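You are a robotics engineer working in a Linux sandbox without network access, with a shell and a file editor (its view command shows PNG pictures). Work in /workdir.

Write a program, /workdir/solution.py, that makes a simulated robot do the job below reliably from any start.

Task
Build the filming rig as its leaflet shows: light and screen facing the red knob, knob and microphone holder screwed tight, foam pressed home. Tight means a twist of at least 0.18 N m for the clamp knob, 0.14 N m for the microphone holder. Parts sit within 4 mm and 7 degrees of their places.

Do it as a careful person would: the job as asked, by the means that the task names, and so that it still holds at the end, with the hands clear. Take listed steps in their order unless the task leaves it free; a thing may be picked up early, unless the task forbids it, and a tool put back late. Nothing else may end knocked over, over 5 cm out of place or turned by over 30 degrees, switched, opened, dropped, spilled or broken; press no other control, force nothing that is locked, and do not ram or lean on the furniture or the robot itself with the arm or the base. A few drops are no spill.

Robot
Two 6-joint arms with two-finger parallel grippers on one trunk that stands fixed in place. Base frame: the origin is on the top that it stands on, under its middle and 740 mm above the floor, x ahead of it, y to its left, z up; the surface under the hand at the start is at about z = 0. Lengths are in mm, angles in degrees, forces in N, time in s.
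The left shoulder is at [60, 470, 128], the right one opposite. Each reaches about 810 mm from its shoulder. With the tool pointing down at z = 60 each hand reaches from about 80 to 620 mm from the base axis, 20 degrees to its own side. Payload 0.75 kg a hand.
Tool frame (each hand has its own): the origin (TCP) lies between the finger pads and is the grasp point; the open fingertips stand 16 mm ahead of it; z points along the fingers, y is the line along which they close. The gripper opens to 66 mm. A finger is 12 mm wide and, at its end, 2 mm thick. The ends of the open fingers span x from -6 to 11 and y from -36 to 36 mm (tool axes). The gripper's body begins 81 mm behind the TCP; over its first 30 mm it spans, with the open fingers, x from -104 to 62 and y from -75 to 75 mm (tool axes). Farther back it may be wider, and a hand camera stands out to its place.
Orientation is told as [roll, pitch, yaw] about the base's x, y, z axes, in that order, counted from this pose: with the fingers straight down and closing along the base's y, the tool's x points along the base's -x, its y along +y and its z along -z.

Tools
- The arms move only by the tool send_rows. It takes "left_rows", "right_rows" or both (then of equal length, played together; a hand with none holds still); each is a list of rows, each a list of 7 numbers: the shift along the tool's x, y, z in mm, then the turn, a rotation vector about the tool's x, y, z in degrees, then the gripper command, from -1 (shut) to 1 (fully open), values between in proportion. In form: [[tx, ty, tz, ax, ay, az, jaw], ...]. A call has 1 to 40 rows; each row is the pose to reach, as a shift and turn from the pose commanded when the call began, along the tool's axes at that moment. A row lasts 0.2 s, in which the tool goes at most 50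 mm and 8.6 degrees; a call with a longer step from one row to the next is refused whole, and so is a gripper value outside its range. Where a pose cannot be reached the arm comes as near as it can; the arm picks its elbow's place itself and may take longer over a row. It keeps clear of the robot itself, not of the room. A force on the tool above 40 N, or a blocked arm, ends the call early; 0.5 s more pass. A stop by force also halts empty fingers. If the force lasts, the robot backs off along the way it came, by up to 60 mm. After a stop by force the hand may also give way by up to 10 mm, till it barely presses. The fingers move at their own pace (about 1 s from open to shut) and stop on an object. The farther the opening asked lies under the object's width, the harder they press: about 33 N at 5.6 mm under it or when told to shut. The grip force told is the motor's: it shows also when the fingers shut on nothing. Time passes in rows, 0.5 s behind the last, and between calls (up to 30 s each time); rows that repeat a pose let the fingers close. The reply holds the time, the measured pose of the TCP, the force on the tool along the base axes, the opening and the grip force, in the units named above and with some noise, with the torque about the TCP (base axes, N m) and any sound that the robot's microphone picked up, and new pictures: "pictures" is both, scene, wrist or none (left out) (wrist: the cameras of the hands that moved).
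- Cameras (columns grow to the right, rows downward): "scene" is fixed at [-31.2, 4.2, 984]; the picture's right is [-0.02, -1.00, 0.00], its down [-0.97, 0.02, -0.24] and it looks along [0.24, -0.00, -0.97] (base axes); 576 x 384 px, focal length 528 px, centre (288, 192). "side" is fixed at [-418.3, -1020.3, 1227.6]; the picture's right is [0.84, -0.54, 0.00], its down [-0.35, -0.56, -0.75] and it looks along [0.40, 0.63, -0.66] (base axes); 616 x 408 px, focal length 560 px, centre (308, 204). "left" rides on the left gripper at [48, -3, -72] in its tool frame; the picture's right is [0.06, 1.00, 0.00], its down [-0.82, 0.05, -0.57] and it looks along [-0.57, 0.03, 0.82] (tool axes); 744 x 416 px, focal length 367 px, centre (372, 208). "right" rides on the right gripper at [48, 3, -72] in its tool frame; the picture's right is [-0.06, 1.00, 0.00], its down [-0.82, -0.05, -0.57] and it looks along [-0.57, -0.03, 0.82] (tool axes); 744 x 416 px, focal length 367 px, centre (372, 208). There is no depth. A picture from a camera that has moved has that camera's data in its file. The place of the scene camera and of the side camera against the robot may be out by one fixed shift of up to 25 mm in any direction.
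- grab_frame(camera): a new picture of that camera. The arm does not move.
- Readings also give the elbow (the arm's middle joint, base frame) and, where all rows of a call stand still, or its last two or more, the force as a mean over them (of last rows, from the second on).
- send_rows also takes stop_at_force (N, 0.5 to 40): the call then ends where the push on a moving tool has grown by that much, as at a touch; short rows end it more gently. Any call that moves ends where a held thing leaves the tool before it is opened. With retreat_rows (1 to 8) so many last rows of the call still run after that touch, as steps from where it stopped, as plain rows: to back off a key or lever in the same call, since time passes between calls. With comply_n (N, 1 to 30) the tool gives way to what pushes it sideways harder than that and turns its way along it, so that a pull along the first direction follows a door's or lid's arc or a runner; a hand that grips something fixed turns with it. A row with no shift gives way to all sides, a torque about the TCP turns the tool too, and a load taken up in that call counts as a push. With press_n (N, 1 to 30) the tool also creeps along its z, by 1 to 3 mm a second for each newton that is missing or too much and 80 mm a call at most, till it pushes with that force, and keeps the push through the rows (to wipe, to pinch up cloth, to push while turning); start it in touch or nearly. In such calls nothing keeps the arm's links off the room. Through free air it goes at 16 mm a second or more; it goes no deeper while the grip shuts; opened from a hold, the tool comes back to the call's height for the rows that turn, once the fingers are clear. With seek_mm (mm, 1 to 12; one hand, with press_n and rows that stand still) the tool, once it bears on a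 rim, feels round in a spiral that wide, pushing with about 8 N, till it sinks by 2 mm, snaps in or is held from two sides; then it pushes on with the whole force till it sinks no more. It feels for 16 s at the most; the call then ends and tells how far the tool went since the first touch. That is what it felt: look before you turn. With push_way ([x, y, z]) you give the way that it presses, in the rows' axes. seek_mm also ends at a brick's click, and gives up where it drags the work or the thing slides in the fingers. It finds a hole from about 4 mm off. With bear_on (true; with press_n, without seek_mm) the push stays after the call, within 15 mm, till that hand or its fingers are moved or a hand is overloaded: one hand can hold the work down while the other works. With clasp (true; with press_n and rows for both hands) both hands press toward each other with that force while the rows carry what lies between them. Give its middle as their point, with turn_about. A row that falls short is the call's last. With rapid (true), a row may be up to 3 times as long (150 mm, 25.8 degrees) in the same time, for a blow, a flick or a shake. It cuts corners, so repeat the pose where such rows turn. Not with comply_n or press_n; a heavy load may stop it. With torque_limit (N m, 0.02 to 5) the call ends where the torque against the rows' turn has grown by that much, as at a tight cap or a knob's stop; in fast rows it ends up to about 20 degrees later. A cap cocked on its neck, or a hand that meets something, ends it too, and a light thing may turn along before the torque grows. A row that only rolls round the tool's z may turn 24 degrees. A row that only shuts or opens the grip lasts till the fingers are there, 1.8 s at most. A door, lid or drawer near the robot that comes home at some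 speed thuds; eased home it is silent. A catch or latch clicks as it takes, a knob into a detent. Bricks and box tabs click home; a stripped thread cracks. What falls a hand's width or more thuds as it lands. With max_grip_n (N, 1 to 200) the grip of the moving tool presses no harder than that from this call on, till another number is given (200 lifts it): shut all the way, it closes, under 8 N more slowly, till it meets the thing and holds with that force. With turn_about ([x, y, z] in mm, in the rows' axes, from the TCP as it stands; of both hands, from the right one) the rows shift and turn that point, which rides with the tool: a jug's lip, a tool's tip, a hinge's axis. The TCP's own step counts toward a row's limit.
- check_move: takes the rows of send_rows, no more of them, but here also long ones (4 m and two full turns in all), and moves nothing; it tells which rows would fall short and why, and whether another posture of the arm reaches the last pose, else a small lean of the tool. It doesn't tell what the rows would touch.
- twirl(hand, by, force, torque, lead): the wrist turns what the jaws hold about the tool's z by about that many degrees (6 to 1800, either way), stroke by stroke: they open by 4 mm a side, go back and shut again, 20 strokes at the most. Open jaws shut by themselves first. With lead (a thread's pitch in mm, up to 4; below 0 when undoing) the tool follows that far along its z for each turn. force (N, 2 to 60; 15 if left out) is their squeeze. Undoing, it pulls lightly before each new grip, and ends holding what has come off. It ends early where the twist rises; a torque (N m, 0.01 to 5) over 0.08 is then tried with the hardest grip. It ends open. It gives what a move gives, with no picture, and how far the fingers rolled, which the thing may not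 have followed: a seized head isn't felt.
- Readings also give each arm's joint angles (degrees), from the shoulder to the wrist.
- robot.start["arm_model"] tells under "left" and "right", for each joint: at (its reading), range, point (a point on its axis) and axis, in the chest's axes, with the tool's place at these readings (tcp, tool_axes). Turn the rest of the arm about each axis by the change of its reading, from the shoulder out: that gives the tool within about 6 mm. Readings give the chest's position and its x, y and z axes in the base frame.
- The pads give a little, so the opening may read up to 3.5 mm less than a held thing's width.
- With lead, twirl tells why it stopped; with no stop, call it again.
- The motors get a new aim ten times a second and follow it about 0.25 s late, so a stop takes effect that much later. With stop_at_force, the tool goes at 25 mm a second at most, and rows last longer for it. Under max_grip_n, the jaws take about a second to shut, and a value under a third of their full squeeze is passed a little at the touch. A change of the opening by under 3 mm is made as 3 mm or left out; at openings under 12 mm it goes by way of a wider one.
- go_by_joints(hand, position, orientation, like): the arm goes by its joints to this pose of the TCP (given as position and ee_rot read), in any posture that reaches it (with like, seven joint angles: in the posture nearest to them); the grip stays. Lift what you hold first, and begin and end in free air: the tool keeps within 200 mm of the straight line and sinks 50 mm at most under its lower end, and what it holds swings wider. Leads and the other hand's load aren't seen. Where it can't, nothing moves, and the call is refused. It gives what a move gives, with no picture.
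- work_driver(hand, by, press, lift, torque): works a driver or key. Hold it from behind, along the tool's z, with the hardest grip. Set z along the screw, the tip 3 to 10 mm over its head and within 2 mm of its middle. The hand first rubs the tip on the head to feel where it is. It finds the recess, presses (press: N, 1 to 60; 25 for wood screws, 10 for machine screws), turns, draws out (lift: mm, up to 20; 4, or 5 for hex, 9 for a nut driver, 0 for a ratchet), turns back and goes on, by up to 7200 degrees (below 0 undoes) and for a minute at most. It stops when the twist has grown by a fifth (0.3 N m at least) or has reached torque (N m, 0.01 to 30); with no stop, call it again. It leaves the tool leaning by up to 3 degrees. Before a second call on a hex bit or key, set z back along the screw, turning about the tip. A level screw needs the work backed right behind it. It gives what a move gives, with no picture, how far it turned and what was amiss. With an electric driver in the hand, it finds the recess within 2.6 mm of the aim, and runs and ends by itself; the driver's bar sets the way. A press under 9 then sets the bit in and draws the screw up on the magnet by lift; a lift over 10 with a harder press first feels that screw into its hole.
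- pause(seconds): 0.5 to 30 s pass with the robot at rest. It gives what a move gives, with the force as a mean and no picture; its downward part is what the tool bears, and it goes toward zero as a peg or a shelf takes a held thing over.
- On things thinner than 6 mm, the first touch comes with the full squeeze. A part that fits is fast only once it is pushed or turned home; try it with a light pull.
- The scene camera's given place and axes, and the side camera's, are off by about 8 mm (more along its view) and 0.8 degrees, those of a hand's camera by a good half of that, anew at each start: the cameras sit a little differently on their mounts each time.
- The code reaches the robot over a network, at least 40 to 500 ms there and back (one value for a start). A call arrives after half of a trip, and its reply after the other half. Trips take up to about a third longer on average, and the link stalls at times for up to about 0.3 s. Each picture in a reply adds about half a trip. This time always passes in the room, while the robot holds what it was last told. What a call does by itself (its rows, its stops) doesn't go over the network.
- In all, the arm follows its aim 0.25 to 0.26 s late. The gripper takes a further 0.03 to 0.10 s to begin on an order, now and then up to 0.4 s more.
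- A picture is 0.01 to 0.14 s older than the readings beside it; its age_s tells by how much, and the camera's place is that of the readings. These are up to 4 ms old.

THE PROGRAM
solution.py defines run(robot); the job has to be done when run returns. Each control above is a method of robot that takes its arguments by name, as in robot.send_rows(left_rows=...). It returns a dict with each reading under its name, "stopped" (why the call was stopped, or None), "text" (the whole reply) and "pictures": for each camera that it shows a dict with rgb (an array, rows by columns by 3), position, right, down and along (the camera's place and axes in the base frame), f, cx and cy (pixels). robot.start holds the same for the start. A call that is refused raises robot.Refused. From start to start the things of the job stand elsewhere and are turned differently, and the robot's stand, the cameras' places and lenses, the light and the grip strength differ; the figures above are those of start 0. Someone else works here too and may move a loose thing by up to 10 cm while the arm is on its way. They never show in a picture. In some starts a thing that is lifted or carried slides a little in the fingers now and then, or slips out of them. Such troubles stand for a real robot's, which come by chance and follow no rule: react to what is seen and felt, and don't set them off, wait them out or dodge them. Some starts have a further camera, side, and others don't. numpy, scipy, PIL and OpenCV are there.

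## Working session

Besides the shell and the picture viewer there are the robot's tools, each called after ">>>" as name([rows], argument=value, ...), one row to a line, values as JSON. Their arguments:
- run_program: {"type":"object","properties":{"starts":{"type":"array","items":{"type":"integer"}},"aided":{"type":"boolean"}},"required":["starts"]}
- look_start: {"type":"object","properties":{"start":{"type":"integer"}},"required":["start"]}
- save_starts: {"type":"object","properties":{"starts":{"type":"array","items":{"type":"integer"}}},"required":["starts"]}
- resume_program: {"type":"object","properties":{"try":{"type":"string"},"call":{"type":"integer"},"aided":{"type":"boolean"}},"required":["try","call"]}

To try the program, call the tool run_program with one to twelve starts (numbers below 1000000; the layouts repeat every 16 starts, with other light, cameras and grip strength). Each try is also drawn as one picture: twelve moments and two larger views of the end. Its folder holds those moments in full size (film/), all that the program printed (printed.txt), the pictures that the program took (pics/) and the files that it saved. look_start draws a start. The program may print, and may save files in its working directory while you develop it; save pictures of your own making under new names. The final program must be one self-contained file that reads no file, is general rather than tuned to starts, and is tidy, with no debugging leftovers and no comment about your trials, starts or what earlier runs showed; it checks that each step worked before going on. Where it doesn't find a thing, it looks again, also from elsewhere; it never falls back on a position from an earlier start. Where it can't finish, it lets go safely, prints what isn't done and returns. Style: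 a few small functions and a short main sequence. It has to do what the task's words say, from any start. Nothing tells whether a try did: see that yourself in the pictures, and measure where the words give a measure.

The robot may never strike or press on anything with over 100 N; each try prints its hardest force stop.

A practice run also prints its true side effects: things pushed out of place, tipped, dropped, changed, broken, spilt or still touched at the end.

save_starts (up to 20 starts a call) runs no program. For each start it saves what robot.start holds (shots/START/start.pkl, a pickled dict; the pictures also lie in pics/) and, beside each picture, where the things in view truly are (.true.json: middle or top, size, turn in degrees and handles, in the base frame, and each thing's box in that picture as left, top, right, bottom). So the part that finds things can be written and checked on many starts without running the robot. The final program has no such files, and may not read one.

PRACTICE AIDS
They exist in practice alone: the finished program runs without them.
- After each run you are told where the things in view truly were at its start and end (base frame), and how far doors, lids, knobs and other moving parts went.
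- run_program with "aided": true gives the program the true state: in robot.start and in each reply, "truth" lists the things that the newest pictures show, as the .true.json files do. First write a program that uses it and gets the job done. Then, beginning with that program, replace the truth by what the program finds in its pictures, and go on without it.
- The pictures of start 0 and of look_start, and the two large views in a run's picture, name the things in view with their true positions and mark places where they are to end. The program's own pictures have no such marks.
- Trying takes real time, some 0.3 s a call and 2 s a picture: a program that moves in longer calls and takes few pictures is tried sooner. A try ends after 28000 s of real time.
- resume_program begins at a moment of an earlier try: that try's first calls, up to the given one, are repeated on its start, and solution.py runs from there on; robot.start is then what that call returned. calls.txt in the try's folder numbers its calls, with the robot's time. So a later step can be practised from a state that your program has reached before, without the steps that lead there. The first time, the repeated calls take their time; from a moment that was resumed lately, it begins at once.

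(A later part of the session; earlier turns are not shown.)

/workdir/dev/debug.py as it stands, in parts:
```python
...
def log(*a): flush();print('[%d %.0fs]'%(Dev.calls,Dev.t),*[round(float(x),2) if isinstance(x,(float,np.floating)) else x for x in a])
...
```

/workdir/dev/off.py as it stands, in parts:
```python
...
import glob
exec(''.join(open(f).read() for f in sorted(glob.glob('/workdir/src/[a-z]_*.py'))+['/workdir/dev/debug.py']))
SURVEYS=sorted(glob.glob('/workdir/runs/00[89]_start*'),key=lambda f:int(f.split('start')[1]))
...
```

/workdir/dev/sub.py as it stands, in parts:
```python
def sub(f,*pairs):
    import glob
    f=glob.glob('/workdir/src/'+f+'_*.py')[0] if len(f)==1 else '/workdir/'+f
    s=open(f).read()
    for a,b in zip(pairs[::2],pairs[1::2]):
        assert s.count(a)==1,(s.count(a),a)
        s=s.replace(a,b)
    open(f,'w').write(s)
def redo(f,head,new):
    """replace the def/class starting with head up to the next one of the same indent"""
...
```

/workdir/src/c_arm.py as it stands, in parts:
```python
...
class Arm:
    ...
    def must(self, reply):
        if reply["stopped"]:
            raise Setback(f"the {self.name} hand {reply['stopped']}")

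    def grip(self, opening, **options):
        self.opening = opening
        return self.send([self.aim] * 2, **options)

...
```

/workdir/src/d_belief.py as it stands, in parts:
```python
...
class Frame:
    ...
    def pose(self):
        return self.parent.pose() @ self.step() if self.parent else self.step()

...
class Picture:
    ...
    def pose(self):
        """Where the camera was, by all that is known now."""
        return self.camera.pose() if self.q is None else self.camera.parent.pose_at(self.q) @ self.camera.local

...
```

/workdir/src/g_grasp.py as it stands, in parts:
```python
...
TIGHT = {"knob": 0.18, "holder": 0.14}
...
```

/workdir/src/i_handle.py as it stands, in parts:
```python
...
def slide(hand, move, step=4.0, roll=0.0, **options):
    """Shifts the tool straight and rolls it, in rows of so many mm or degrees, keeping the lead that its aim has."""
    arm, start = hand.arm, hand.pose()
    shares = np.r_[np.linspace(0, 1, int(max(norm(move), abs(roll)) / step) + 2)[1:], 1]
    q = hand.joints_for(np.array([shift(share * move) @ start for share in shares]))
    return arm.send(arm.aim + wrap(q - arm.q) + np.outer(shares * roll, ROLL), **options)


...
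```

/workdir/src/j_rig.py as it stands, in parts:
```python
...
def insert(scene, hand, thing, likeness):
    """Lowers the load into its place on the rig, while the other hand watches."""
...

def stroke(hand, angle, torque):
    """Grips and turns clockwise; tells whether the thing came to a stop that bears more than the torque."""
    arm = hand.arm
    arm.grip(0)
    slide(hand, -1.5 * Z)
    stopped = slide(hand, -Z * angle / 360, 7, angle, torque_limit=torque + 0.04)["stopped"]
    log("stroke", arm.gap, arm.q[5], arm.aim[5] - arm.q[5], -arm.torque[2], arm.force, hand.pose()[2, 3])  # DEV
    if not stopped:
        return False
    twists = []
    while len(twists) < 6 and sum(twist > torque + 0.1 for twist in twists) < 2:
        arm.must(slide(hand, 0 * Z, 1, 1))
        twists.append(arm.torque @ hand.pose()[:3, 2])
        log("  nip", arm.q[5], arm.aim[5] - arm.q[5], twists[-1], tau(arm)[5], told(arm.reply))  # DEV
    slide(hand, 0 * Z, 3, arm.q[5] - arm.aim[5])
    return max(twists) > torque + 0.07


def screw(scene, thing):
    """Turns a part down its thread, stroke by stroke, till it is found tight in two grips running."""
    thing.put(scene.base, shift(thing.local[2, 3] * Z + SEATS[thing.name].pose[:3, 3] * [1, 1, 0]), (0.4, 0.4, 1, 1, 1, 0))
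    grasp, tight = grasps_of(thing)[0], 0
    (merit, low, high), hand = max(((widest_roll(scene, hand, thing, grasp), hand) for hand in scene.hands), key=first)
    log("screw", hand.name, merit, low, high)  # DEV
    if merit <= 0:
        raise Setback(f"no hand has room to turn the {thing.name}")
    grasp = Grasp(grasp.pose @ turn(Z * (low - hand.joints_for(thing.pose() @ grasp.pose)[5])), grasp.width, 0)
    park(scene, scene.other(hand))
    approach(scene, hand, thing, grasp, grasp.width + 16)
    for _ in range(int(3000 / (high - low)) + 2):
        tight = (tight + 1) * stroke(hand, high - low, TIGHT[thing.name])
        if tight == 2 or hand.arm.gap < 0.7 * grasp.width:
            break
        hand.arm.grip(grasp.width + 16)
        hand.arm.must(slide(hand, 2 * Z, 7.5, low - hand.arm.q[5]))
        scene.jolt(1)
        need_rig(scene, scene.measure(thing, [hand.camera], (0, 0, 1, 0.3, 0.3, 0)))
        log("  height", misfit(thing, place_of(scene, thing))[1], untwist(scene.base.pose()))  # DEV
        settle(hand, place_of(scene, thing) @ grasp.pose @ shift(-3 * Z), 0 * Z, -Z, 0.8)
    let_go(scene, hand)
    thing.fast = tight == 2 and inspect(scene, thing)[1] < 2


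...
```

```bash
cd /workdir && cat src/g_grasp.py; cat dev/mk.sh dev/r1.py dev/sum.sh dev/pr.sh dev/sub.py dev/debug.py
```

```text
# ---------------------------------------------------------------- choosing grasps

# A part's place on the base, what takes it, and how far above that place it first meets it and comes to rest unfastened.
Seat = collections.namedtuple("Seat", "pose host entry rest")
SEATS = {
    "cradle": Seat(shift(-30, -52, DECK), "base", 18, 0),
    "knob": Seat(shift(-30, -52, DECK + 6), "base", 12, 6),
    "holder": Seat(shift(92, 0, DECK), "base", 10, 4),
    "post": Seat(shift(-30, 48, DECK), "base", 28.3, 0),
    "ring": Seat(shift(-30, 48, DECK + 73), "post", 22, 0),
    "phone": Seat(shift(-30, -0.4, DECK + 6), "cradle", 28, 0),
    "microphone": Seat(shift(92, 0, DECK + 40), "holder", 24, 0),
    "foam": Seat(shift(92, 0, DECK + 102), "microphone", 27, 4),
}
TIGHT = {"knob": 0.18, "holder": 0.14}
BACK_OFF, LIFT, FOAM_SQUEEZE = 55, 45, 7
Leg = collections.namedtuple("Leg", "hand grasp start end")


@dataclasses.dataclass(eq=False)
class Grasp:
    """The tool's pose on a thing, the width between the fingers, and how unwelcome that hold is."""
    pose: np.ndarray
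    width: float
    cost: float


def pinches(point, closing, ways, width, depth, cost=0.0):
    """Grasps that close along one axis on a point, the fingertips reaching depth past it; ways are (way, cost)."""
    for (way, extra), side in itertools.product(ways, (1, -1)):
        T = shift(point)
        T[:3, :3] = np.c_[np.cross(side * closing, way), side * closing, way]
        yield Grasp(T @ shift(-3 * (depth < 15), 0, depth - 15.5), width, cost + extra)


def fan(axis, angles, dear=60.0, middle=-Z):
    """Ways to come in that lean from the middle one; a lean of dear degrees costs 1."""
    return [(turn(axis * a)[:3, :3] @ middle, abs(a) / dear) for a in angles]


def all_grasps(name):
    leans = range(-90, 91, 15)
    if name == "cradle":
        yield from pinches((0, 59.2, 28), Y, fan(Y, leans), 5, 14)
        yield from pinches((0, 20, 4), X, fan(X, range(-180, 180, 30)), 50, 2, 3)
        yield from pinches((0, -8, 2.75), Z, fan(Z, leans[::2], 90, Y), 5.5, 10, 3)
        for x in (-18, 18):
            yield from pinches((x, 25, 2.75), Z, fan(Z, leans[2:-2:2], 90, -np.sign(x) * X), 5.5, 10, 3)
    if name == "knob":
        yield from pinches(24.5 * Z, Y, fan(Y, [0]), 27, 15.5)
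        yield from pinches(20.5 * Z, Y, fan(Y, range(15, 166, 15)), 27, 6, 0.5)
        yield from pinches(6 * Z, Y, fan(Y, range(0, 46, 15), 60, Z), 17.6, 4, 2)
    if name == "holder":
        yield from pinches(54 * Z, Y, fan(Y, [0]), 29, 15.5)
        yield from pinches(51 * Z, Y, fan(Y, range(30, 91, 10), 200), 29, 7, 0.5)
        yield from pinches(14 * Z, Y, fan(Y, range(0, 91, 30), 200, Z), 23.5, 6, 1.5)
    if name == "post":
        yield from pinches(84 * Z, Y, fan(Y, leans[6:]), 16, 12)
        yield from pinches(75 * Z, Y, fan(Y, leans[8:]), 16, 1, 1)
    if name == "ring":
        for angle in range(-120, 121, 20):
            spoke = turn(Y * angle)[:3, 2]
            point, cost = 98 * Z + 61 * spoke, 2.5 * abs(spoke[0])
            yield from pinches(point, Y, fan(Y, range(-60, 61, 20), 90, -spoke), 20, 9, cost)
            for face in (1, -1):
                yield from pinches(point, spoke, fan(spoke, range(-40, 41, 20), 90, face * Y), 23, 5, cost + 0.6)
    if name == "phone":
        for x in range(-60, 61, 12):
            yield from pinches((x, 0, 60), Y, fan(Y, leans, 150), 9, 12, abs(x) / 25)
    if name == "microphone":
        yield from pinches(70.5 * Z, Y, fan(Y, leans[6:]), 26, 5)
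        yield from pinches(50 * Z, Y, fan(Y, (90, 105)), 20, 7)
        yield from pinches(60 * Z, Y, fan(Y, leans[8:11]), 34, 8, 1)
    if name == "foam":
        yield from pinches(19 * Z, Y, fan(Y, leans[6:]), 42, 8)


@functools.cache
def grasps_of(thing):
    """The grasps in which nothing but the fingertips touches the thing."""
    def fits(grasp):
        fingers = apply(grasp.pose, finger_balls(grasp.width)[:, :3])
        return all((solid.distance(fingers) > finger_balls(0)[:, 3] - 1.2).all()
                   and (solid.distance(apply(grasp.pose, HAND_BALLS[:, :3])) > HAND_BALLS[:, 3] + 7).all()
                   for solid in thing.solids)

    return [grasp for grasp in all_grasps(thing.name) if fits(grasp)]


def likenesses(thing):
    """The turns that leave a thing looking the same."""
    if thing.name == "post":
        return np.array([turn(Z * a) @ flip for a in (0, 90, 180, 270) for flip in (np.eye(4), shift(95 * Z) @ turn(180 * X))])
    return np.array([turn(Z * a) for a in range(0, 360, 15 if thing.name in ROUND_PARTS else 360)])


def rate_grasp(room, grasp, poses, rise):
    """What a grasp costs on a thing at each of some poses, if the thing is to go straight up or down by rise."""
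    T = poses @ grasp.pose
    q = room.hand.joints_for(np.vstack([T, T @ shift(-0.4 * BACK_OFF * Z), T @ shift(-BACK_OFF * Z),
                                        shift(0.5 * rise * Z) @ T, shift(rise * Z) @ T])).reshape(5, -1, 6)
    spare, costs = spare_range(q).min(0), np.full(len(poses), np.inf)
    fine = (spare > 0) & (np.ptp(q, axis=0).max(1) < 70)
    if fine.any():
        opened = room.clearance(q[:3, fine].reshape(-1, 6), min(grasp.width + 12, WIDEST)).reshape(3, -1)
        free = np.vstack([opened, room.clearance(q[3:, fine].reshape(-1, 6), grasp.width).reshape(2, -1)])
        tight = 5 / np.maximum(free[0], 0.1) + 16 / np.maximum(free[1:].min(0), 0.1)
        costs[fine] = np.where(free.min(0) > 1.5, grasp.cost / 2 + tight + 5 / (spare[fine] + 2), np.inf)
    return costs


def best_holds(scene, thing, pose, rise, choices):
    """For each choice of hand and grasp that will do, the least cost and the likeness of the pose that has it."""
    rooms, alike = {hand: Room(scene, hand, [thing], others=[]) for hand in scene.hands}, pose @ likenesses(thing)
    costs = {(hand, grasp): rate_grasp(rooms[hand], grasp, alike, rise) for hand, grasp in choices}
    return {choice: (row.min(), alike[row.argmin()]) for choice, row in costs.items() if row.min() < np.inf}


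def cheapest_leg(starts, ends):
    legs = [(starts[key][0] + ends[key][0], Leg(*key, starts[key][1], ends[key][1])) for key in starts if key in ends]
    return min(legs, key=first, default=(np.inf, None))


def ways_by_table(scene, thing, picks, places):
    """Plans that stand the thing on a free spot of the table and take it anew."""
    spots, room = MIDFIELD, Room(scene, scene.hands[0], [thing])
    free = np.minimum(room_round(room.things, spots + 10 * Z), Balls(STAND).distance(spots))
    merit = np.minimum(free, 75) - 0.06 * norm(spots - [290, 0.3 * thing.centre()[1], 0], axis=1)
    for _ in range(3):
        spot = spots[np.where(free > thing.radius, merit, -np.inf).argmax()]
        merit[norm(spots - spot, axis=1) < 110] -= 1000
        for yaw in range(0, *{"cradle": (360, 45), "post": (90, 30)}.get(thing.name, (1, 1))):
            stops = best_holds(scene, thing, shift(spot) @ turn(Z * yaw) @ resting(thing, 0 * X), LIFT, picks | places)
            (a, out), (b, on) = cheapest_leg(picks, stops), cheapest_leg(stops, places)
            yield a + b + 1, [out, on]


def holds_in_air(hand, holds, poses):
    """The cheapest ways for a hand to hold a thing at one of some poses: cost, grasp and pose."""
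    grasps = sorted((grasp for owner, grasp in holds if owner is hand), key=lambda grasp: holds[hand, grasp][0])[:40]
    ways = [(holds[hand, grasp][0] + grasp.cost / 2, grasp, pose) for grasp in grasps for pose in poses]
    if not ways:
        return []
    T = np.array([pose @ grasp.pose for _, grasp, pose in ways])
    spare = np.minimum(*[spare_range(hand.joints_for(T @ shift(-back * Z))) for back in (0, BACK_OFF)])
    return sorted(((cost + 5 / (s + 2), *way) for (cost, *way), s in zip(ways, spare) if s > 3), key=first)[:25]


def ways_by_air(scene, thing, picks, places):
    """Plans that pass the thing from one hand to the other."""
    pairs = []
    for giver, x, yaw, tilt in itertools.product(scene.hands, (240, 330), range(0, 360, 30), (0, 90)):
        poses = shift(x, 0, 330) @ turn(Z * yaw) @ turn(X * tilt) @ shift(-thing.middle) @ likenesses(thing)[::3]
        sides = holds_in_air(giver, picks, poses), holds_in_air(scene.other(giver), places, poses)
        pairs += [(a[0] + b[0] + 2 + tilt / 60, giver, a[1:], b[1:]) for a, b in itertools.product(*sides)
                  if norm(apply(a[2] @ a[1].pose, -80 * Z) - apply(b[2] @ b[1].pose, -80 * Z)) > 150]
    for cost, giver, (old, given), (new, taken) in sorted(pairs, key=first)[:1500]:
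        taker = scene.other(giver)
        q = giver.joints_for(given @ old.pose), taker.joints_for(taken @ new.pose)
        room = Room(scene, taker, [thing], others=[giver.body(q[0], old.width + 12)])
        if (room.clearance(q[1], new.width + 20) > 12 and Room(scene, giver, [thing], []).clearance(q[0]) > 25
                and room.distance(apply(given, thing.skin)).min() > 25):
            yield cost, [Leg(giver, old, picks[giver, old][1], given), Leg(taker, new, taken, places[taker, new][1])]
            return


def present_hold(thing):
    """The hold in which a hand has a thing just now, in the form that best_holds gives."""
    return {(thing.parent, Grasp(inv(thing.local), thing.parent.arm.gap, 0)): (0, thing.pose())}


def plan_legs(scene, thing):
    """How to bring a thing to its seat: in one go, or with a new grasp on the way."""
    seat, choices = SEATS[thing.name], dict.fromkeys(itertools.product(scene.hands, grasps_of(thing)))
    picks = present_hold(thing) if thing.parent in scene.hands else best_holds(scene, thing, thing.pose(), LIFT, choices)
    places = best_holds(scene, thing, scene.things["base"].pose() @ seat.pose, seat.entry + 20, choices | picks)
    cost, leg = cheapest_leg(picks, places)
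    plans = [(cost, [leg])]
    if cost > 5.5 and thing.name not in ("ring", "phone"):
        plans += ways_by_table(scene, thing, picks, places)
    if min(plans, key=first)[0] > (7 if thing.name in ("ring", "phone") else 14):
        plans += ways_by_air(scene, thing, picks, places)
    cost, legs = min(plans, key=first)
    log("plan", thing.name, len(picks), len(places), np.array([p[0] for p in plans]).round(1)[:8], cost)  # DEV
    if cost == np.inf:
        raise Setback(f"no hand can bring the {thing.name} to its place")
    return legs


#!/bin/bash
cd /workdir && cat src/[a-z]_*.py dev/debug.py dev/$1.py > solution.py && python -m py_compile solution.py && echo built
def run(robot):
    robot=Spy(robot)
    try:
        scene,D=restore(robot)
        if not D:
            wake(scene);take_stock(scene);errors(scene)
        for name in SEATS:
            thing=scene.things[name]
            if thing.fast: continue
            checkpoint(scene,name)
            ok=build(scene,thing)
            errors(scene);log('RESULT',name,ok)
            if not ok or name==LAST: break
        for h in scene.hands: park(scene,h)
        for c in scene.cameras: scene.study(scene.take(c))
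        verdict()
    except Exception: flush();traceback.print_exc(file=__import__('sys').stdout)
    flush();print(time.process_time());print(' '*3000)
LAST='foam'
#!/bin/bash
# sum.sh RUNPREFIX : setbacks and verdicts
for d in $(ls -d /workdir/runs/$1_start* | sort -V); do echo "== $(basename $d) $(grep -c 'RESULT.*True' $d/printed.txt)/8"; grep -E "SETBACK|RESULT.*False|VERDICT|Error|Exception|HEARD|STOP" $d/printed.txt | grep -v "torque\|heard: snap" | cut -c1-${W:-230} | head -${N:-9}; done
#!/bin/bash
# pr.sh RUN [from-pattern]
cut -c1-${W:-260} /workdir/runs/$1/printed.txt | grep -v '^ *$' | grep -v ' spot ' | if [ -n "$2" ]; then sed -n "/$2/,\$p"; else cat; fi
def sub(f,*pairs):
    import glob
    f=glob.glob('/workdir/src/'+f+'_*.py')[0] if len(f)==1 else '/workdir/'+f
    s=open(f).read()
    for a,b in zip(pairs[::2],pairs[1::2]):
        assert s.count(a)==1,(s.count(a),a)
        s=s.replace(a,b)
    open(f,'w').write(s)
def redo(f,head,new):
    """replace the def/class starting with head up to the next one of the same indent"""
    import glob,re
    f=glob.glob('/workdir/src/'+f+'_*.py')[0] if len(f)==1 else '/workdir/'+f
    L=open(f).read().split('\n');I=[i for i,l in enumerate(L) if l.lstrip().startswith(head)];assert len(I)==1,(head,I)
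    i=I[0];ind=len(L[i])-len(L[i].lstrip());j=i+1
    while j<len(L) and (not L[j].strip() or len(L[j])-len(L[j].lstrip())>ind or L[j].strip() in('}',']',')')): j+=1
    while not L[j-1].strip(): j-=1
    L[i:j]=new.strip('\n').split('\n') if new else []
    open(f,'w').write('\n'.join(L))

# ---------------------------------------------------------------- DEV
import pickle,os,time,json,traceback
np.set_printoptions(suppress=True,linewidth=220,precision=2)
TRUE={'filming rig base':'base','parts board':'board','leaflet':'leaflet','phone cradle':'cradle','clamp knob':'knob','microphone holder':'holder','square post':'post','ring light':'ring','phone':'phone','microphone':'microphone','foam cover':'foam'}
class Dev: n=0;pic=None;marks=[];truth={};calls=0;t=0;draw=True;tag=''
def flush():
    for p,marks in Dev.pics.items():
        line=' '.join('%s %.2f/%d%s'%(n[:4],s,len(uv),'!%d'%su if su>16 else '') for n,(uv,g,s,su,T) in marks.items())
        print('  pic',getattr(p,'n',0),p.camera.name,line)
        if Dev.draw:
            im=np.ascontiguousarray(np.clip(255*(p.rgb/255)**0.8,0,255).astype(np.uint8)[...,::-1]);im=cv2.resize(im,None,fx=2,fy=2,interpolation=cv2.INTER_LINEAR)
            for n,(uv,g,s,su,T) in marks.items():
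                for a,b in zip(uv,g): cv2.circle(im,tuple(np.round((a*2+.5)*16).astype(int)),18,(0,255,0) if b>.5 else (0,255,255) if b>0 else (0,0,255),-1,cv2.LINE_AA,4)
            cv2.imwrite('v%03d.jpg'%getattr(p,'n',0),im,[1,80])
            with open('fits.pkl','ab') as f: pickle.dump((getattr(p,'n',0),p.camera.name,float(p.rgb.sum(dtype=float)),p.f,marks),f)
    Dev.pics={}
Dev.pics={}
def note(picture,thing,points,good,share,surprise):
    Dev.pics.setdefault(picture,{})[thing.name]=(picture.project(points).astype(np.float32),good.astype(np.float16),share,surprise,inv(picture.camera.pose())@thing.pose())
def noted(pictures,thing,trials):
    if len(trials)>1:
        own=max(trials,key=first)[1]
        for p in pictures:
            B=thing.belief;S=B.save();fit(p,thing,Dev.scene.blockers(p,thing));B.restore(S)
        flush();print('  trials',*['/'.join('%.2f'%s[thing] for s in t[1] if s) for t in trials])
    flush()
def log(*a): flush();print('[%d %.0fs]'%(Dev.calls,Dev.t),*[round(float(x),2) if isinstance(x,(float,np.floating)) else x for x in a])
class Spy:
    def __init__(s,r): s.r=r;s.start=r.start;s.Refused=r.Refused;s.tape=[];s.see(r.start)
    def see(s,o):
        for t in o.get('truth') or []:
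            if t['name'] in TRUE: Dev.truth[TRUE[t['name']]]=t
        Dev.t=o.get('t',Dev.t)
    def __getattr__(s,k):
        def f(**kw):
            try: o=getattr(s.r,k)(**kw)
            except s.Refused as e: s.tape.append((k,kw,str(e)));raise
            s.see(o);Dev.calls+=1;s.tape.append((k,kw,o))
            if o.get('stopped'): log('STOP',k,o['stopped'][:110])
            if 'heard' in o.get('text',''): log('HEARD',told(o)[-60:])
            return o
        return f
_take=Scene.take
def take2(self,camera):
    Dev.scene=self;p=_take(self,camera);Dev.n+=1;p.n=Dev.n;return p
Scene.take=take2
def true_pose(thing,t=None):
    t=t or Dev.truth[thing.name];R=turn(Z*t['yaw'])
    if thing.name=='leaflet': return shift(*t['centre'][:2],0)@R@shift(0,-96,1.5)@turn(X*-30.3)
    if t['tilt']>60: R=turn(Z*(t['yaw']+180))@turn(Y*t['tilt']);return shift(t['centre'])@R@shift(-thing.middle)
    return shift(*t['centre'][:2],t['foot_top_z'][0])@R@shift(-thing.middle*[1,1,0])
def checkpoint(scene,label,extra=None):
    B=scene.table.belief;F=B.frames
    D=dict(cov=B.cov,frames=[(F.index(f.parent) if f.parent else None,f.local,{k:v for k,v in f.__dict__.items() if k in('offsets','seen_at','fast')}) for f in F],arms=[(h.arm.aim,h.arm.opening) for h in scene.hands],label=label,extra=extra)
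    o=scene.robot.pause(seconds=0.5);D['key']=(o['t'],o['left_position'],o['right_position'])
    for h in scene.hands: h.arm.read(o)
    D['calls']=Dev.calls;D['n']=Dev.n
    pickle.dump(D,open('ck_%d.pkl'%Dev.calls,'wb'));log('CHECKPOINT',label)
def restore(robot):
    import glob
    o=robot.start
    if o['t']==0: return Scene(robot),None
    for f in sorted(glob.glob('/workdir/runs/*/ck_*.pkl'),key=os.path.getmtime)[::-1]:
        D=pickle.load(open(f,'rb'))
        if abs(D['key'][0]-o['t'])<1.5 and norm(np.r_[D['key'][1],D['key'][2]]-np.r_[o['left_position'],o['right_position']])<2: break
    else: raise Exception('no checkpoint %s'%o['t'])
    o['pictures']={n:dict(position=0*X,right=X,down=Y,along=Z) for n in ('scene','side')[:len(D['frames'])-18]};scene=Scene(robot)
    for n in SIDE: o['pictures'][n]=dict(f=367,cx=372,cy=208,rgb=np.zeros((416,744,3),np.uint8))
    B=scene.table.belief;F=B.frames;B.cov=D['cov'];assert len(F)==len(D['frames'])
    for fr,(p,l,x) in zip(F,D['frames']): fr.parent=None if p is None else F[p];fr.local=l;fr.__dict__.update(x)
    for n in list(SEATS)[:(list(SEATS)+['end']).index(D['label'])]: scene.things[n].fast=True
    for h,a in zip(scene.hands,D['arms']): h.arm.aim,h.arm.opening=a[:2]
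    Dev.calls=D['calls'];Dev.n=D['n'];log('RESTORED',f,D['label']);return scene,D
def errors(scene):
    out=[]
    for t in scene.known():
        if t.name in Dev.truth and t.name!='leaflet': out.append('%s %s'%(t.name[:4],(t.centre()-Dev.truth[t.name]['centre']).round(0)))
    log('errors',*out)
def verdict():
    if 'base' not in Dev.truth: return
    b=Dev.truth['base'];B=inv(shift(*b['centre'][:2],0)@turn(Z*b['yaw']));out=[]
    for n,s in SEATS.items():
        t=Dev.truth.get(n)
        if t: out.append('%s %s t%.0f y%.0f'%(n[:4],(apply(B,t['centre'])-apply(s.pose,Thing(Belief(),n).middle)).round(0)+0,t['tilt'],0 if n in ROUND_PARTS else wrap(t['yaw']-b['yaw'],90 if n=='post' else 360)))
    log('VERDICT',*out)
def told(o): return ' | '.join(l for l in o['text'].split('\n') if not l.startswith(('left_','right_','chest','t:','right joints','left joints')))
def jac(A):
    T=forward(A.q)[0];d=forward(A.q+0.01*np.eye(6))[0]
    return np.c_[(d[:,:3,3]-T[:3,3])/1000,np.radians(rotvec(d@inv(T)))]/np.radians(0.01)
def tau(A): return jac(A)@np.r_[A.force,A.torque]
```

```bash
cd /workdir && cat > /tmp/ed.py <<'EOF'
import sys; sys.path.insert(0,'/workdir/dev')
from sub import *
redo('j','def stroke(','''
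def bears(hand, torque):
    """Turns on degree by degree; tells whether what the fingers hold resists with well over the torque."""
    twists = []
    while len(twists) < 14 and sum(twist > torque + 0.12 for twist in twists) < 2:
        hand.arm.must(slide(hand, 0 * Z, 1.1, 1))
        twists.append(-hand.arm.torque @ hand.pose()[:3, 2])
    log("  nips", np.array(twists), hand.arm.squeeze)  # DEV
    return max(twists) > torque + 0.1


def stroke(hand, angle, torque):
    """Grips and turns clockwise, if by an angle at all; tells whether the thing has come to a firm stop."""
    hand.arm.grip(0)
    slide(hand, -1.5 * Z)
    free = angle and not slide(hand, -Z * angle / 360, 7, angle, torque_limit=torque + 0.04)["stopped"]
    log("stroke", hand.arm.gap, hand.arm.q[5], hand.arm.torque[2], hand.arm.force, hand.pose()[2, 3])  # DEV
    return not free and bears(hand, torque)
''')
sub('j','stroke(hand, high - low, TIGHT[thing.name])','stroke(hand, 0 if tight else high - low, TIGHT[thing.name])')
EOF
python /tmp/ed.py && dev/mk.sh r1
```

```text
built
```

>>> run_program(starts=[1,2,3,4], aided=true)

```text
start 1: the program ran to its end; ended at 1235 s after 604 calls; force stops 0; side effects: none; picture: runs/025_start1/film.png
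truly, at the start (base frame, mm): filming rig base middle [328.0, -37.0, 22.0], turned -80.0 degrees; square post middle [304.0, 176.0, 60.0], turned -90.0 degrees; ring light middle [434.0, 226.0, 104.0], turned -90.0 degrees; phone cradle middle [214.0, -368.0, 17.0], turned -113.0 degrees; phone middle [369.0, 226.0, 47.0], turned -90.0 degrees; microphone middle [211.0, 200.0, 45.0], turned -52.0 degrees; clamp knob middle [478.0, -185.0, 13.0], turned -105.0 degrees; microphone holder middle [309.0, -279.0, 14.0], turned 2.0 degrees; foam cover middle [173.0, -195.0, 21.0], turned 72.0 degrees; parts board middle [369.0, 226.0, 20.0], turned -90.0 degrees; leaflet middle [616.0, -215.0, 133.0], turned -89.0 degrees
truly, at the end (base frame, mm): filming rig base middle [328.0, -37.0, 22.0], turned -80.0 degrees; square post middle [371.0, 1.0, 64.0], turned -170.0 degrees; ring light middle [371.0, 1.0, 175.0], turned -80.0 degrees; phone cradle middle [294.0, -12.0, 33.0], turned -80.0 degrees; phone middle [322.0, -7.0, 57.0], turned -80.0 degrees; microphone middle [344.0, -127.0, 101.0], turned 4.0 degrees; clamp knob middle [272.0, -16.0, 35.0], turned 44.0 degrees; microphone holder middle [344.0, -127.0, 48.0], turned -63.0 degrees; foam cover middle [344.0, -127.0, 139.0], turned 20.0 degrees; parts board middle [369.0, 226.0, 20.0], turned -90.0 degrees; label feeder middle [260.0, 808.0, 38.0], turned -90.0 degrees

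start 2: the program ran to its end; ended at 1235 s after 558 calls; force stops 0; side effects: none; picture: runs/025_start2/film.png
truly, at the start (base frame, mm): filming rig base middle [212.0, -42.0, 22.0], turned -2.0 degrees; square post middle [261.0, 107.0, 60.0], turned -83.0 degrees; ring light middle [384.0, 172.0, 104.0], turned -83.0 degrees; phone cradle middle [439.0, -15.0, 17.0], turned -10.0 degrees; phone middle [320.0, 164.0, 47.0], turned -83.0 degrees; microphone middle [198.0, 269.0, 45.0], turned 75.0 degrees; clamp knob middle [402.0, -123.0, 13.0], turned 176.0 degrees; microphone holder middle [423.0, -282.0, 14.0], turned 118.0 degrees; foam cover middle [246.0, -198.0, 21.0], turned 3.0 degrees; parts board middle [320.0, 164.0, 20.0], turned -83.0 degrees; leaflet middle [618.0, -152.0, 133.0], turned -88.0 degrees
truly, at the end (base frame, mm): filming rig base middle [212.0, -42.0, 22.0], turned -2.0 degrees; square post middle [184.0, 6.0, 64.0], turned -92.0 degrees; ring light middle [184.0, 6.0, 175.0], turned -2.0 degrees; phone cradle middle [181.0, -71.0, 33.0], turned -2.0 degrees; phone middle [183.0, -42.0, 57.0], turned -3.0 degrees; microphone middle [304.0, -46.0, 101.0], turned -92.0 degrees; clamp knob middle [180.0, -93.0, 35.0], turned -105.0 degrees; microphone holder middle [304.0, -46.0, 48.0], turned -58.0 degrees; foam cover middle [304.0, -46.0, 139.0], turned 46.0 degrees

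start 3: the program ran to its end; ended at 1151 s after 505 calls; force stops 0; side effects: rig phone is still touched; picture: runs/025_start3/film.png
truly, at the start (base frame, mm): filming rig base middle [375.0, -47.0, 22.0], turned 92.0 degrees; square post middle [391.0, 168.0, 60.0], turned -72.0 degrees; ring light middle [499.0, 256.0, 104.0], turned -72.0 degrees; phone cradle middle [299.0, -250.0, 17.0], turned -154.0 degrees; phone middle [437.0, 236.0, 47.0], turned -72.0 degrees; microphone middle [202.0, 245.0, 45.0], turned 104.0 degrees; clamp knob middle [109.0, -232.0, 13.0], turned 163.0 degrees; microphone holder middle [244.0, 61.0, 14.0], turned 54.0 degrees; foam cover middle [391.0, -248.0, 21.0], turned -143.0 degrees; parts board middle [437.0, 236.0, 20.0], turned -72.0 degrees; leaflet middle [628.0, -158.0, 133.0], turned -89.0 degrees
truly, at the end (base frame, mm): filming rig base middle [375.0, -47.0, 22.0], turned 92.0 degrees; square post middle [328.0, -79.0, 64.0], turned -178.0 degrees; ring light middle [328.0, -79.0, 175.0], turned 92.0 degrees; phone cradle middle [405.0, -76.0, 33.0], turned 92.0 degrees; phone middle [282.0, 504.0, 292.0], turned 91.0 degrees; microphone middle [202.0, 245.0, 45.0], turned 104.0 degrees; clamp knob middle [429.0, -75.0, 35.0], turned 69.0 degrees; microphone holder middle [372.0, 45.0, 48.0], turned -177.0 degrees; foam cover middle [391.0, -248.0, 21.0], turned -143.0 degrees; label feeder middle [260.0, 808.0, 38.0], turned -90.0 degrees; parts board middle [436.0, 236.0, 20.0], turned -72.0 degrees

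start 4: the program ran to its end; ended at 1386 s after 652 calls; force stops 0; side effects: none; picture: runs/025_start4/film.png
truly, at the start (base frame, mm): filming rig base middle [328.0, 12.0, 22.0], turned -179.0 degrees; square post middle [380.0, 169.0, 60.0], turned -88.0 degrees; ring light middle [509.0, 223.0, 104.0], turned -88.0 degrees; phone cradle middle [239.0, -199.0, 17.0], turned -128.0 degrees; phone middle [444.0, 221.0, 47.0], turned -88.0 degrees; microphone middle [223.0, 194.0, 45.0], turned 148.0 degrees; clamp knob middle [319.0, -350.0, 13.0], turned 63.0 degrees; microphone holder middle [380.0, -164.0, 14.0], turned 93.0 degrees; foam cover middle [426.0, -287.0, 21.0], turned 131.0 degrees; parts board middle [444.0, 221.0, 20.0], turned -88.0 degrees; leaflet middle [612.0, -156.0, 133.0], turned -96.0 degrees
truly, at the end (base frame, mm): filming rig base middle [328.0, 12.0, 22.0], turned -180.0 degrees; square post middle [358.0, -36.0, 64.0], turned -180.0 degrees; ring light middle [358.0, -36.0, 175.0], turned -180.0 degrees; phone cradle middle [357.0, 42.0, 33.0], turned -180.0 degrees; phone middle [358.0, 14.0, 57.0], turned -180.0 degrees; microphone middle [235.0, 12.0, 101.0], turned 102.0 degrees; clamp knob middle [357.0, 64.0, 35.0], turned -63.0 degrees; microphone holder middle [236.0, 12.0, 48.0], turned -59.0 degrees; foam cover middle [235.0, 12.0, 139.0], turned 122.0 degrees; parts board middle [443.0, 221.0, 20.0], turned -88.0 degrees
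```

```bash
cd /workdir; N=16 dev/sum.sh 025; for s in 1 2 3 4; do grep -E "nips|press " runs/025_start$s/printed.txt | cut -c1-200; done
```

```text
== 025_start1 8/8
[555 1152s] STOP send_rows stopped in row 2 (right hand): the held thing left the tool; the commanded pose is now the measured one
[557 1155s] SETBACK the foam isn't where it was
[604 1235s] VERDICT crad [-1.  0.  0.] t0 y0 knob [0. 0. 0.] t0 y0 hold [-1.  0.  0.] t0 y0 post [0. 1. 0.] t0 y0 ring [0. 1. 1.] t0 y0 phon [-1.  0.  0.] t0 y0 micr [-1.  0.  1.] t0 y0 foam [-1.  0.  0.] t0 y0
== 025_start2 8/8
[509 1142s] STOP send_rows stopped in row 2 (right hand): the held thing left the tool; the commanded pose is now the measured one
[558 1234s] VERDICT crad [ 0. -1.  0.] t0 y0 knob [0. 0. 0.] t0 y0 hold [ 0. -1.  0.] t0 y0 post [ 0. -1.  0.] t0 y0 ring [ 0. -1.  1.] t0 y0 phon [ 1. -1.  0.] t0 y-1 micr [ 0. -1.  1.] t0 y0 foam [ 0. -1.  0.] t0 y0
== 025_start3 5/8
[84 210s] SETBACK the knob isn't where it was
[480 1099s] SETBACK something holds the right hand back
[487 1110s] SETBACK the phone isn't where it was
[488 1112s] SETBACK no hand can bring the phone to its place
[489 1115s] SETBACK no hand can bring the phone to its place
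[490 1118s] SETBACK no hand can bring the phone to its place
[491 1120s] SETBACK no hand can bring the phone to its place
[492 1122s] SETBACK no hand can bring the phone to its place
[493 1124s] SETBACK no hand can bring the phone to its place
[494 1127s] SETBACK no hand can bring the phone to its place
[495 1129s] SETBACK no hand can bring the phone to its place
[496 1131s] SETBACK no hand can bring the phone to its place
[497 1134s] SETBACK no hand can bring the phone to its place
[498 1136s] SETBACK no hand can bring the phone to its place
[499 1138s] SETBACK no hand can bring the phone to its place
[499 1138s] RESULT phone False
== 025_start4 8/8
[386 885s] SETBACK the post doesn't go in
[598 1278s] STOP send_rows stopped in row 2 (right hand): the held thing left the tool; the commanded pose is now the measured one
[652 1385s] VERDICT crad [ 1. -1.  0.] t0 y0 knob [1. 0. 0.] t0 y0 hold [0. 0. 0.] t0 y0 post [0. 0. 0.] t0 y0 ring [0. 0. 1.] t0 y0 phon [ 0. -2.  0.] t0 y0 micr [1. 0. 1.] t0 y0 foam [1. 0. 0.] t0 y0
[194 483s]   nips [-0.03  0.11  0.3   0.4   0.37] 33.2
[205 503s]   nips [0.13 0.31 0.4 ] 33.2
[312 749s]   nips [-0.01  0.16  0.27  0.23  0.24  0.25  0.27] 33.2
[328 771s]   nips [0.05 0.11 0.26 0.21 0.24 0.36 0.3 ] 32.7
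[586 1196s] press with right [  3.    0.   59.5   0.  180.    0. ]
[595 1221s] press 10 [ 2.21  2.77  3.77 -0.73  0.5  -0.17] [ 6.6  5.9 18.8] heard: snap
[199 512s]   nips [-0.01  0.19  0.37  0.42] 27.6
[214 537s]   nips [0.17 0.25 0.27 0.27 0.29 0.28 0.35 0.36] 27.2
[309 781s]   nips [-0.01  0.13  0.26  0.27] 26.7
[321 798s]   nips [0.19 0.24 0.25 0.28 0.3 ] 26.9
[541 1192s] press with right [  3.    0.   59.5   0.  180.    0. ]
[549 1219s] press 10 [ 1.05  2.04  3.74 -1.51  1.75  0.34] [ 5.2 10.  14.7] heard: snap
[216 542s]   nips [-0.06  0.11  0.3   0.36  0.39] 31.3
[226 561s]   nips [0.24 0.33 0.37] 32.1
[342 817s]   nips [-0.11  0.06  0.25  0.27  0.25  0.35] 32.3
[353 833s]   nips [0.08 0.29 0.29] 31.9
[178 467s]   nips [0.07 0.31 0.35] 20.6
[190 488s]   nips [0.14 0.23 0.26 0.33 0.31] 21.7
[287 732s]   nips [-0.01  0.25  0.26  0.32] 21.3
[300 749s]   nips [0.13 0.19 0.23 0.19 0.31 0.37] 20.5
[633 1340s] press with left [ -3.    0.   59.5 180.    0.    0. ]
[643 1372s] press 10 [-0.2  -0.88  3.64 -1.45  1.86 -0.17] [ 5.5 -9.9 14.1] heard: snap
```

View /workdir/runs/025_start1/film.png

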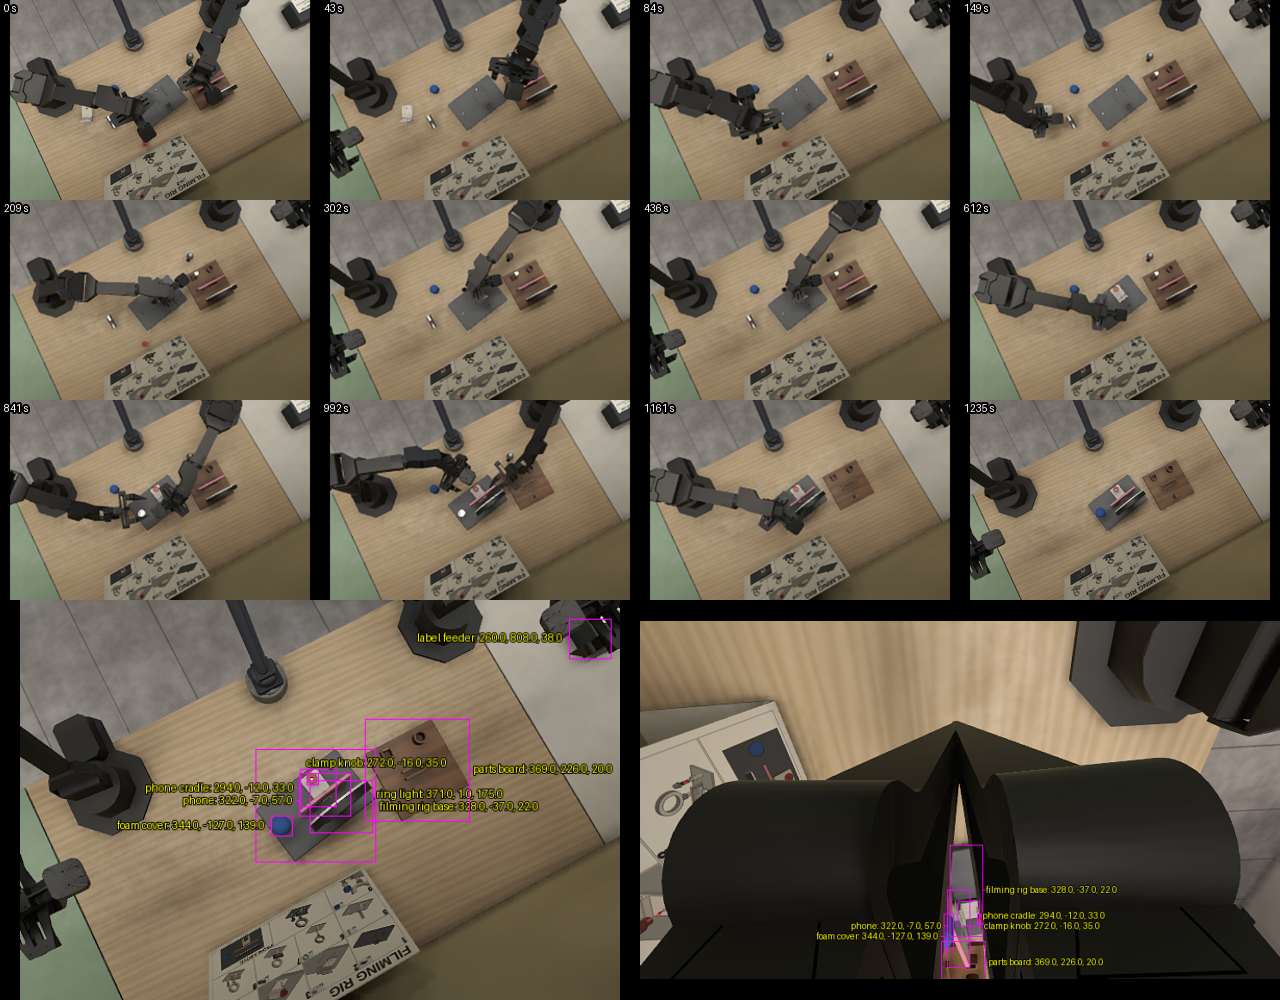

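```bash
cd /workdir && W=200 dev/pr.sh 025_start3 "CHECKPOINT phone" | head -60; echo; W=200 dev/pr.sh 025_start1 "CHECKPOINT foam" | grep -v settle | head -40
```

```text
[463 1051s] CHECKPOINT phone
[463 1051s] plan phone 138 28 [inf 9.7] 9.66
[463 1051s] leg left [ -1.99   0.    64.16 178.46   0.   -23.49] [299.69 -17.5  330.  ]
  pic 126 left boar 0.61/356 phon 0.73/140
  trials 0.73 0.73 0.73
[468 1071s]   settle 1 [ 0.3  -0.25 -0.26] [-0.04 -0.06  0.09  0.1  -0.04 -0.11]
  pic 127 left boar 0.58/369 phon 0.75/176
  trials 0.75 0.75 0.75
[470 1073s] at grasp [-1.3   0.33  0.99 -0.3   0.01  0.15] [ 1.8 -1.2  2.5]
[471 1075s] gripped phone 8.2 9 32.4
  pic 128 left boar 0.48/308 micr 1.00/16 phon 1.00/174
[473 1077s] lifted [ 3.05  0.09 -2.22  3.09 -0.51 -0.97] 8.2
  pic 129 left ring 0.98/66 phon 1.00/175
[475 1086s] leg right [-50.6   0.   63.8   0.  105.    0. ] [380.49 -80.02  21.3 ]
  pic 130 right ring 0.90/72 boar 0.79/91 micr 0.91/67 phon 0.59/67
  trials 0.57 0.54 0.54
Setback: something holds the right hand back.
[480 1099s] SETBACK something holds the right hand back
[483 1105s] plan phone 1 28 [inf 10.] 10.03
[483 1105s] leg left [ -6.08  -0.02  62.23 175.3   -0.62 -22.87] [299.69 -17.5  330.  ]
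  pic 131 left ring 0.98/72 phon 0.99/174
[485 1108s] leg right [-62.6   0.   63.8   0.  105.    0. ] [379.15 -80.16  21.3 ]
  pic 132 right ring 0.86/90 boar 0.81/83 micr 0.89/64 phon 0.47/60
  trials 0.47 0.47 0.46
Setback: the phone isn't where it was.
[487 1110s] SETBACK the phone isn't where it was
[488 1112s] plan phone 1 28 [inf] inf
Setback: no hand can bring the phone to its place.
[488 1112s] SETBACK no hand can bring the phone to its place
[489 1115s] plan phone 1 28 [inf] inf
Setback: no hand can bring the phone to its place.
[489 1115s] SETBACK no hand can bring the phone to its place
[490 1118s] plan phone 1 28 [inf] inf
Setback: no hand can bring the phone to its place.
[490 1118s] SETBACK no hand can bring the phone to its place
[491 1120s] plan phone 1 28 [inf] inf
Setback: no hand can bring the phone to its place.
[491 1120s] SETBACK no hand can bring the phone to its place
[492 1122s] plan phone 1 28 [inf] inf
Setback: no hand can bring the phone to its place.
[492 1122s] SETBACK no hand can bring the phone to its place
[493 1124s] plan phone 1 28 [inf] inf
Setback: no hand can bring the phone to its place.
[493 1124s] SETBACK no hand can bring the phone to its place
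[494 1127s] plan phone 1 28 [inf] inf
Setback: no hand can bring the phone to its place.
[494 1127s] SETBACK no hand can bring the phone to its place
[495 1129s] plan phone 1 28 [inf] inf
Setback: no hand can bring the phone to its place.
[495 1129s] SETBACK no hand can bring the phone to its place
[496 1131s] plan phone 1 28 [inf] inf
Setback: no hand can bring the phone to its place.
[496 1131s] SETBACK no hand can bring the phone to its place
[497 1134s] plan phone 1 28 [inf] inf
Setback: no hand can bring the phone to its place.
[497 1134s] SETBACK no hand can bring the phone to its place
[498 1136s] plan phone 1 28 [inf] inf
Setback: no hand can bring the phone to its place.
[498 1136s] SETBACK no hand can bring the phone to its place
[499 1138s] plan phone 1 28 [inf] inf

[545 1128s] CHECKPOINT foam
[545 1128s] plan foam 14 22 [2.4] 2.42
[545 1128s] leg right [ -3.    0.   26.5 180.    0.    0. ] [ 340.14 -125.28  117.3 ]
  pic 143 right base 1.00/63 crad 0.69/106 knob 1.00/34 foam 1.00/118
  pic 144 right base 1.00/48 crad 0.77/24 foam 1.00/151
[554 1151s] at grasp [ 0.6   0.92 -0.92  0.04 -0.32 -0.13] [0.1 2.  4.5]
[555 1152s] STOP send_rows stopped in row 2 (right hand): the held thing left the tool; the commanded pose is now the measured one
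[555 1152s] gripped foam 34.2 42 4.1
  pic 145 right base 0.96/52 crad 0.60/57 knob 0.96/33 foam 0.47/107
  trials 0.44 0.50 0.17
Setback: the foam isn't where it was.
[557 1155s] SETBACK the foam isn't where it was
[558 1156s] plan foam 1 23 [1.5] 1.54
[558 1156s] leg right [  -2.42   -0.01   27.   -179.98   -0.02    0.37] [ 340.43 -125.24  117.3 ]
[559 1161s] vantage left 22 3.14 [236.56 -70.31 258.85]
  pic 146 left ring 0.87/176 micr 0.93/72 foam 0.85/53
  trials 0.72 0.82 0.74
  pic 147 left ring 0.85/177 micr 0.92/73 foam 0.75/56
  pic 148 right base 0.97/72 crad 0.97/90 hold 0.85/44 ring 1.00/18 phon 0.99/119 micr 0.96/65 boar 0.97/17 foam 0.49/130
  trials 0.70/0.47 0.52/0.75 0.70/0.53 0.52/0.35 0.71/0.57 0.65/0.30
[563 1168s] hover [ 1.22 -1.75 62.11 -2.2   0.85  1.88] in hand [  2.72   0.9   27.01 178.98  -1.65  -1.73]
  pic 149 left ring 0.88/176 micr 0.99/63 foam 1.00/49
  pic 150 right base 0.97/37 crad 0.94/96 hold 0.88/74 ring 1.00/17 phon 1.00/105 micr 0.80/51 foam 1.00/186
[568 1177s] hover [ 0.09  0.66 33.86  0.89  0.9   0.7 ] in hand [   2.97    0.15   25.99 -179.98    2.22    0.62]
[580 1192s]   sink 28.66 30.0 29.9 [4. 4. 4. 4. 5. 4. 4. 4. 5. 4. 3. 4. 5.] 
  pic 151 left ring 0.88/175 foam 0.94/34
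  pic 152 right base 1.00/19 crad 0.95/110 knob 1.00/19 hold 0.78/65 phon 1.00/70 foam 1.00/187
[582 1192s] lowered [-0.3   0.29  4.22  0.93  0.93  0.96] in hand [   2.99    0.03   25.78 -179.89    2.57    0.62]
  pic 153 left ring 0.87/178 foam 1.00/59
  pic 154 right base 0.91/85 crad 0.95/89 hold 0.54/19 ring 0.78/92 phon 0.98/123 foam 0.99/117
[586 1196s] inspect foam [ 0.29  0.43  2.63  0.46 -0.06  0.85] [0.23 0.28 0.38 0.39 0.28 2.51]
[586 1196s] press with right [  3.    0.   59.5   0.  180.    0. ]
  pic 155 right base 1.00/47 foam 1.00/88
  pic 156 right base 1.00/51 hold 0.74/20 foam 1.00/93
[594 1218s] at grasp [ 0.21  0.02  1.91 -0.14 -0.32  0.01] [2.1 2.1 3.8]
[595 1221s] HEARD heard: snap
[595 1221s] press 10 [ 2.21  2.77  3.77 -0.73  0.5  -0.17] [ 6.6  5.9 18.8] heard: snap
  pic 157 left base 0.95/136 crad 0.88/90 knob 1.00/30 hold 0.94/18 post 0.86/19 ring 0.84/65 phon 1.00/48 boar 0.90/350
  pic 158 right base 1.00/44 foam 1.00/86
[600 1226s] inspect foam [-0.17  0.35  1.72 -0.07 -0.39  0.93] [0.4  0.38 0.81 0.36 0.55 2.92]
```

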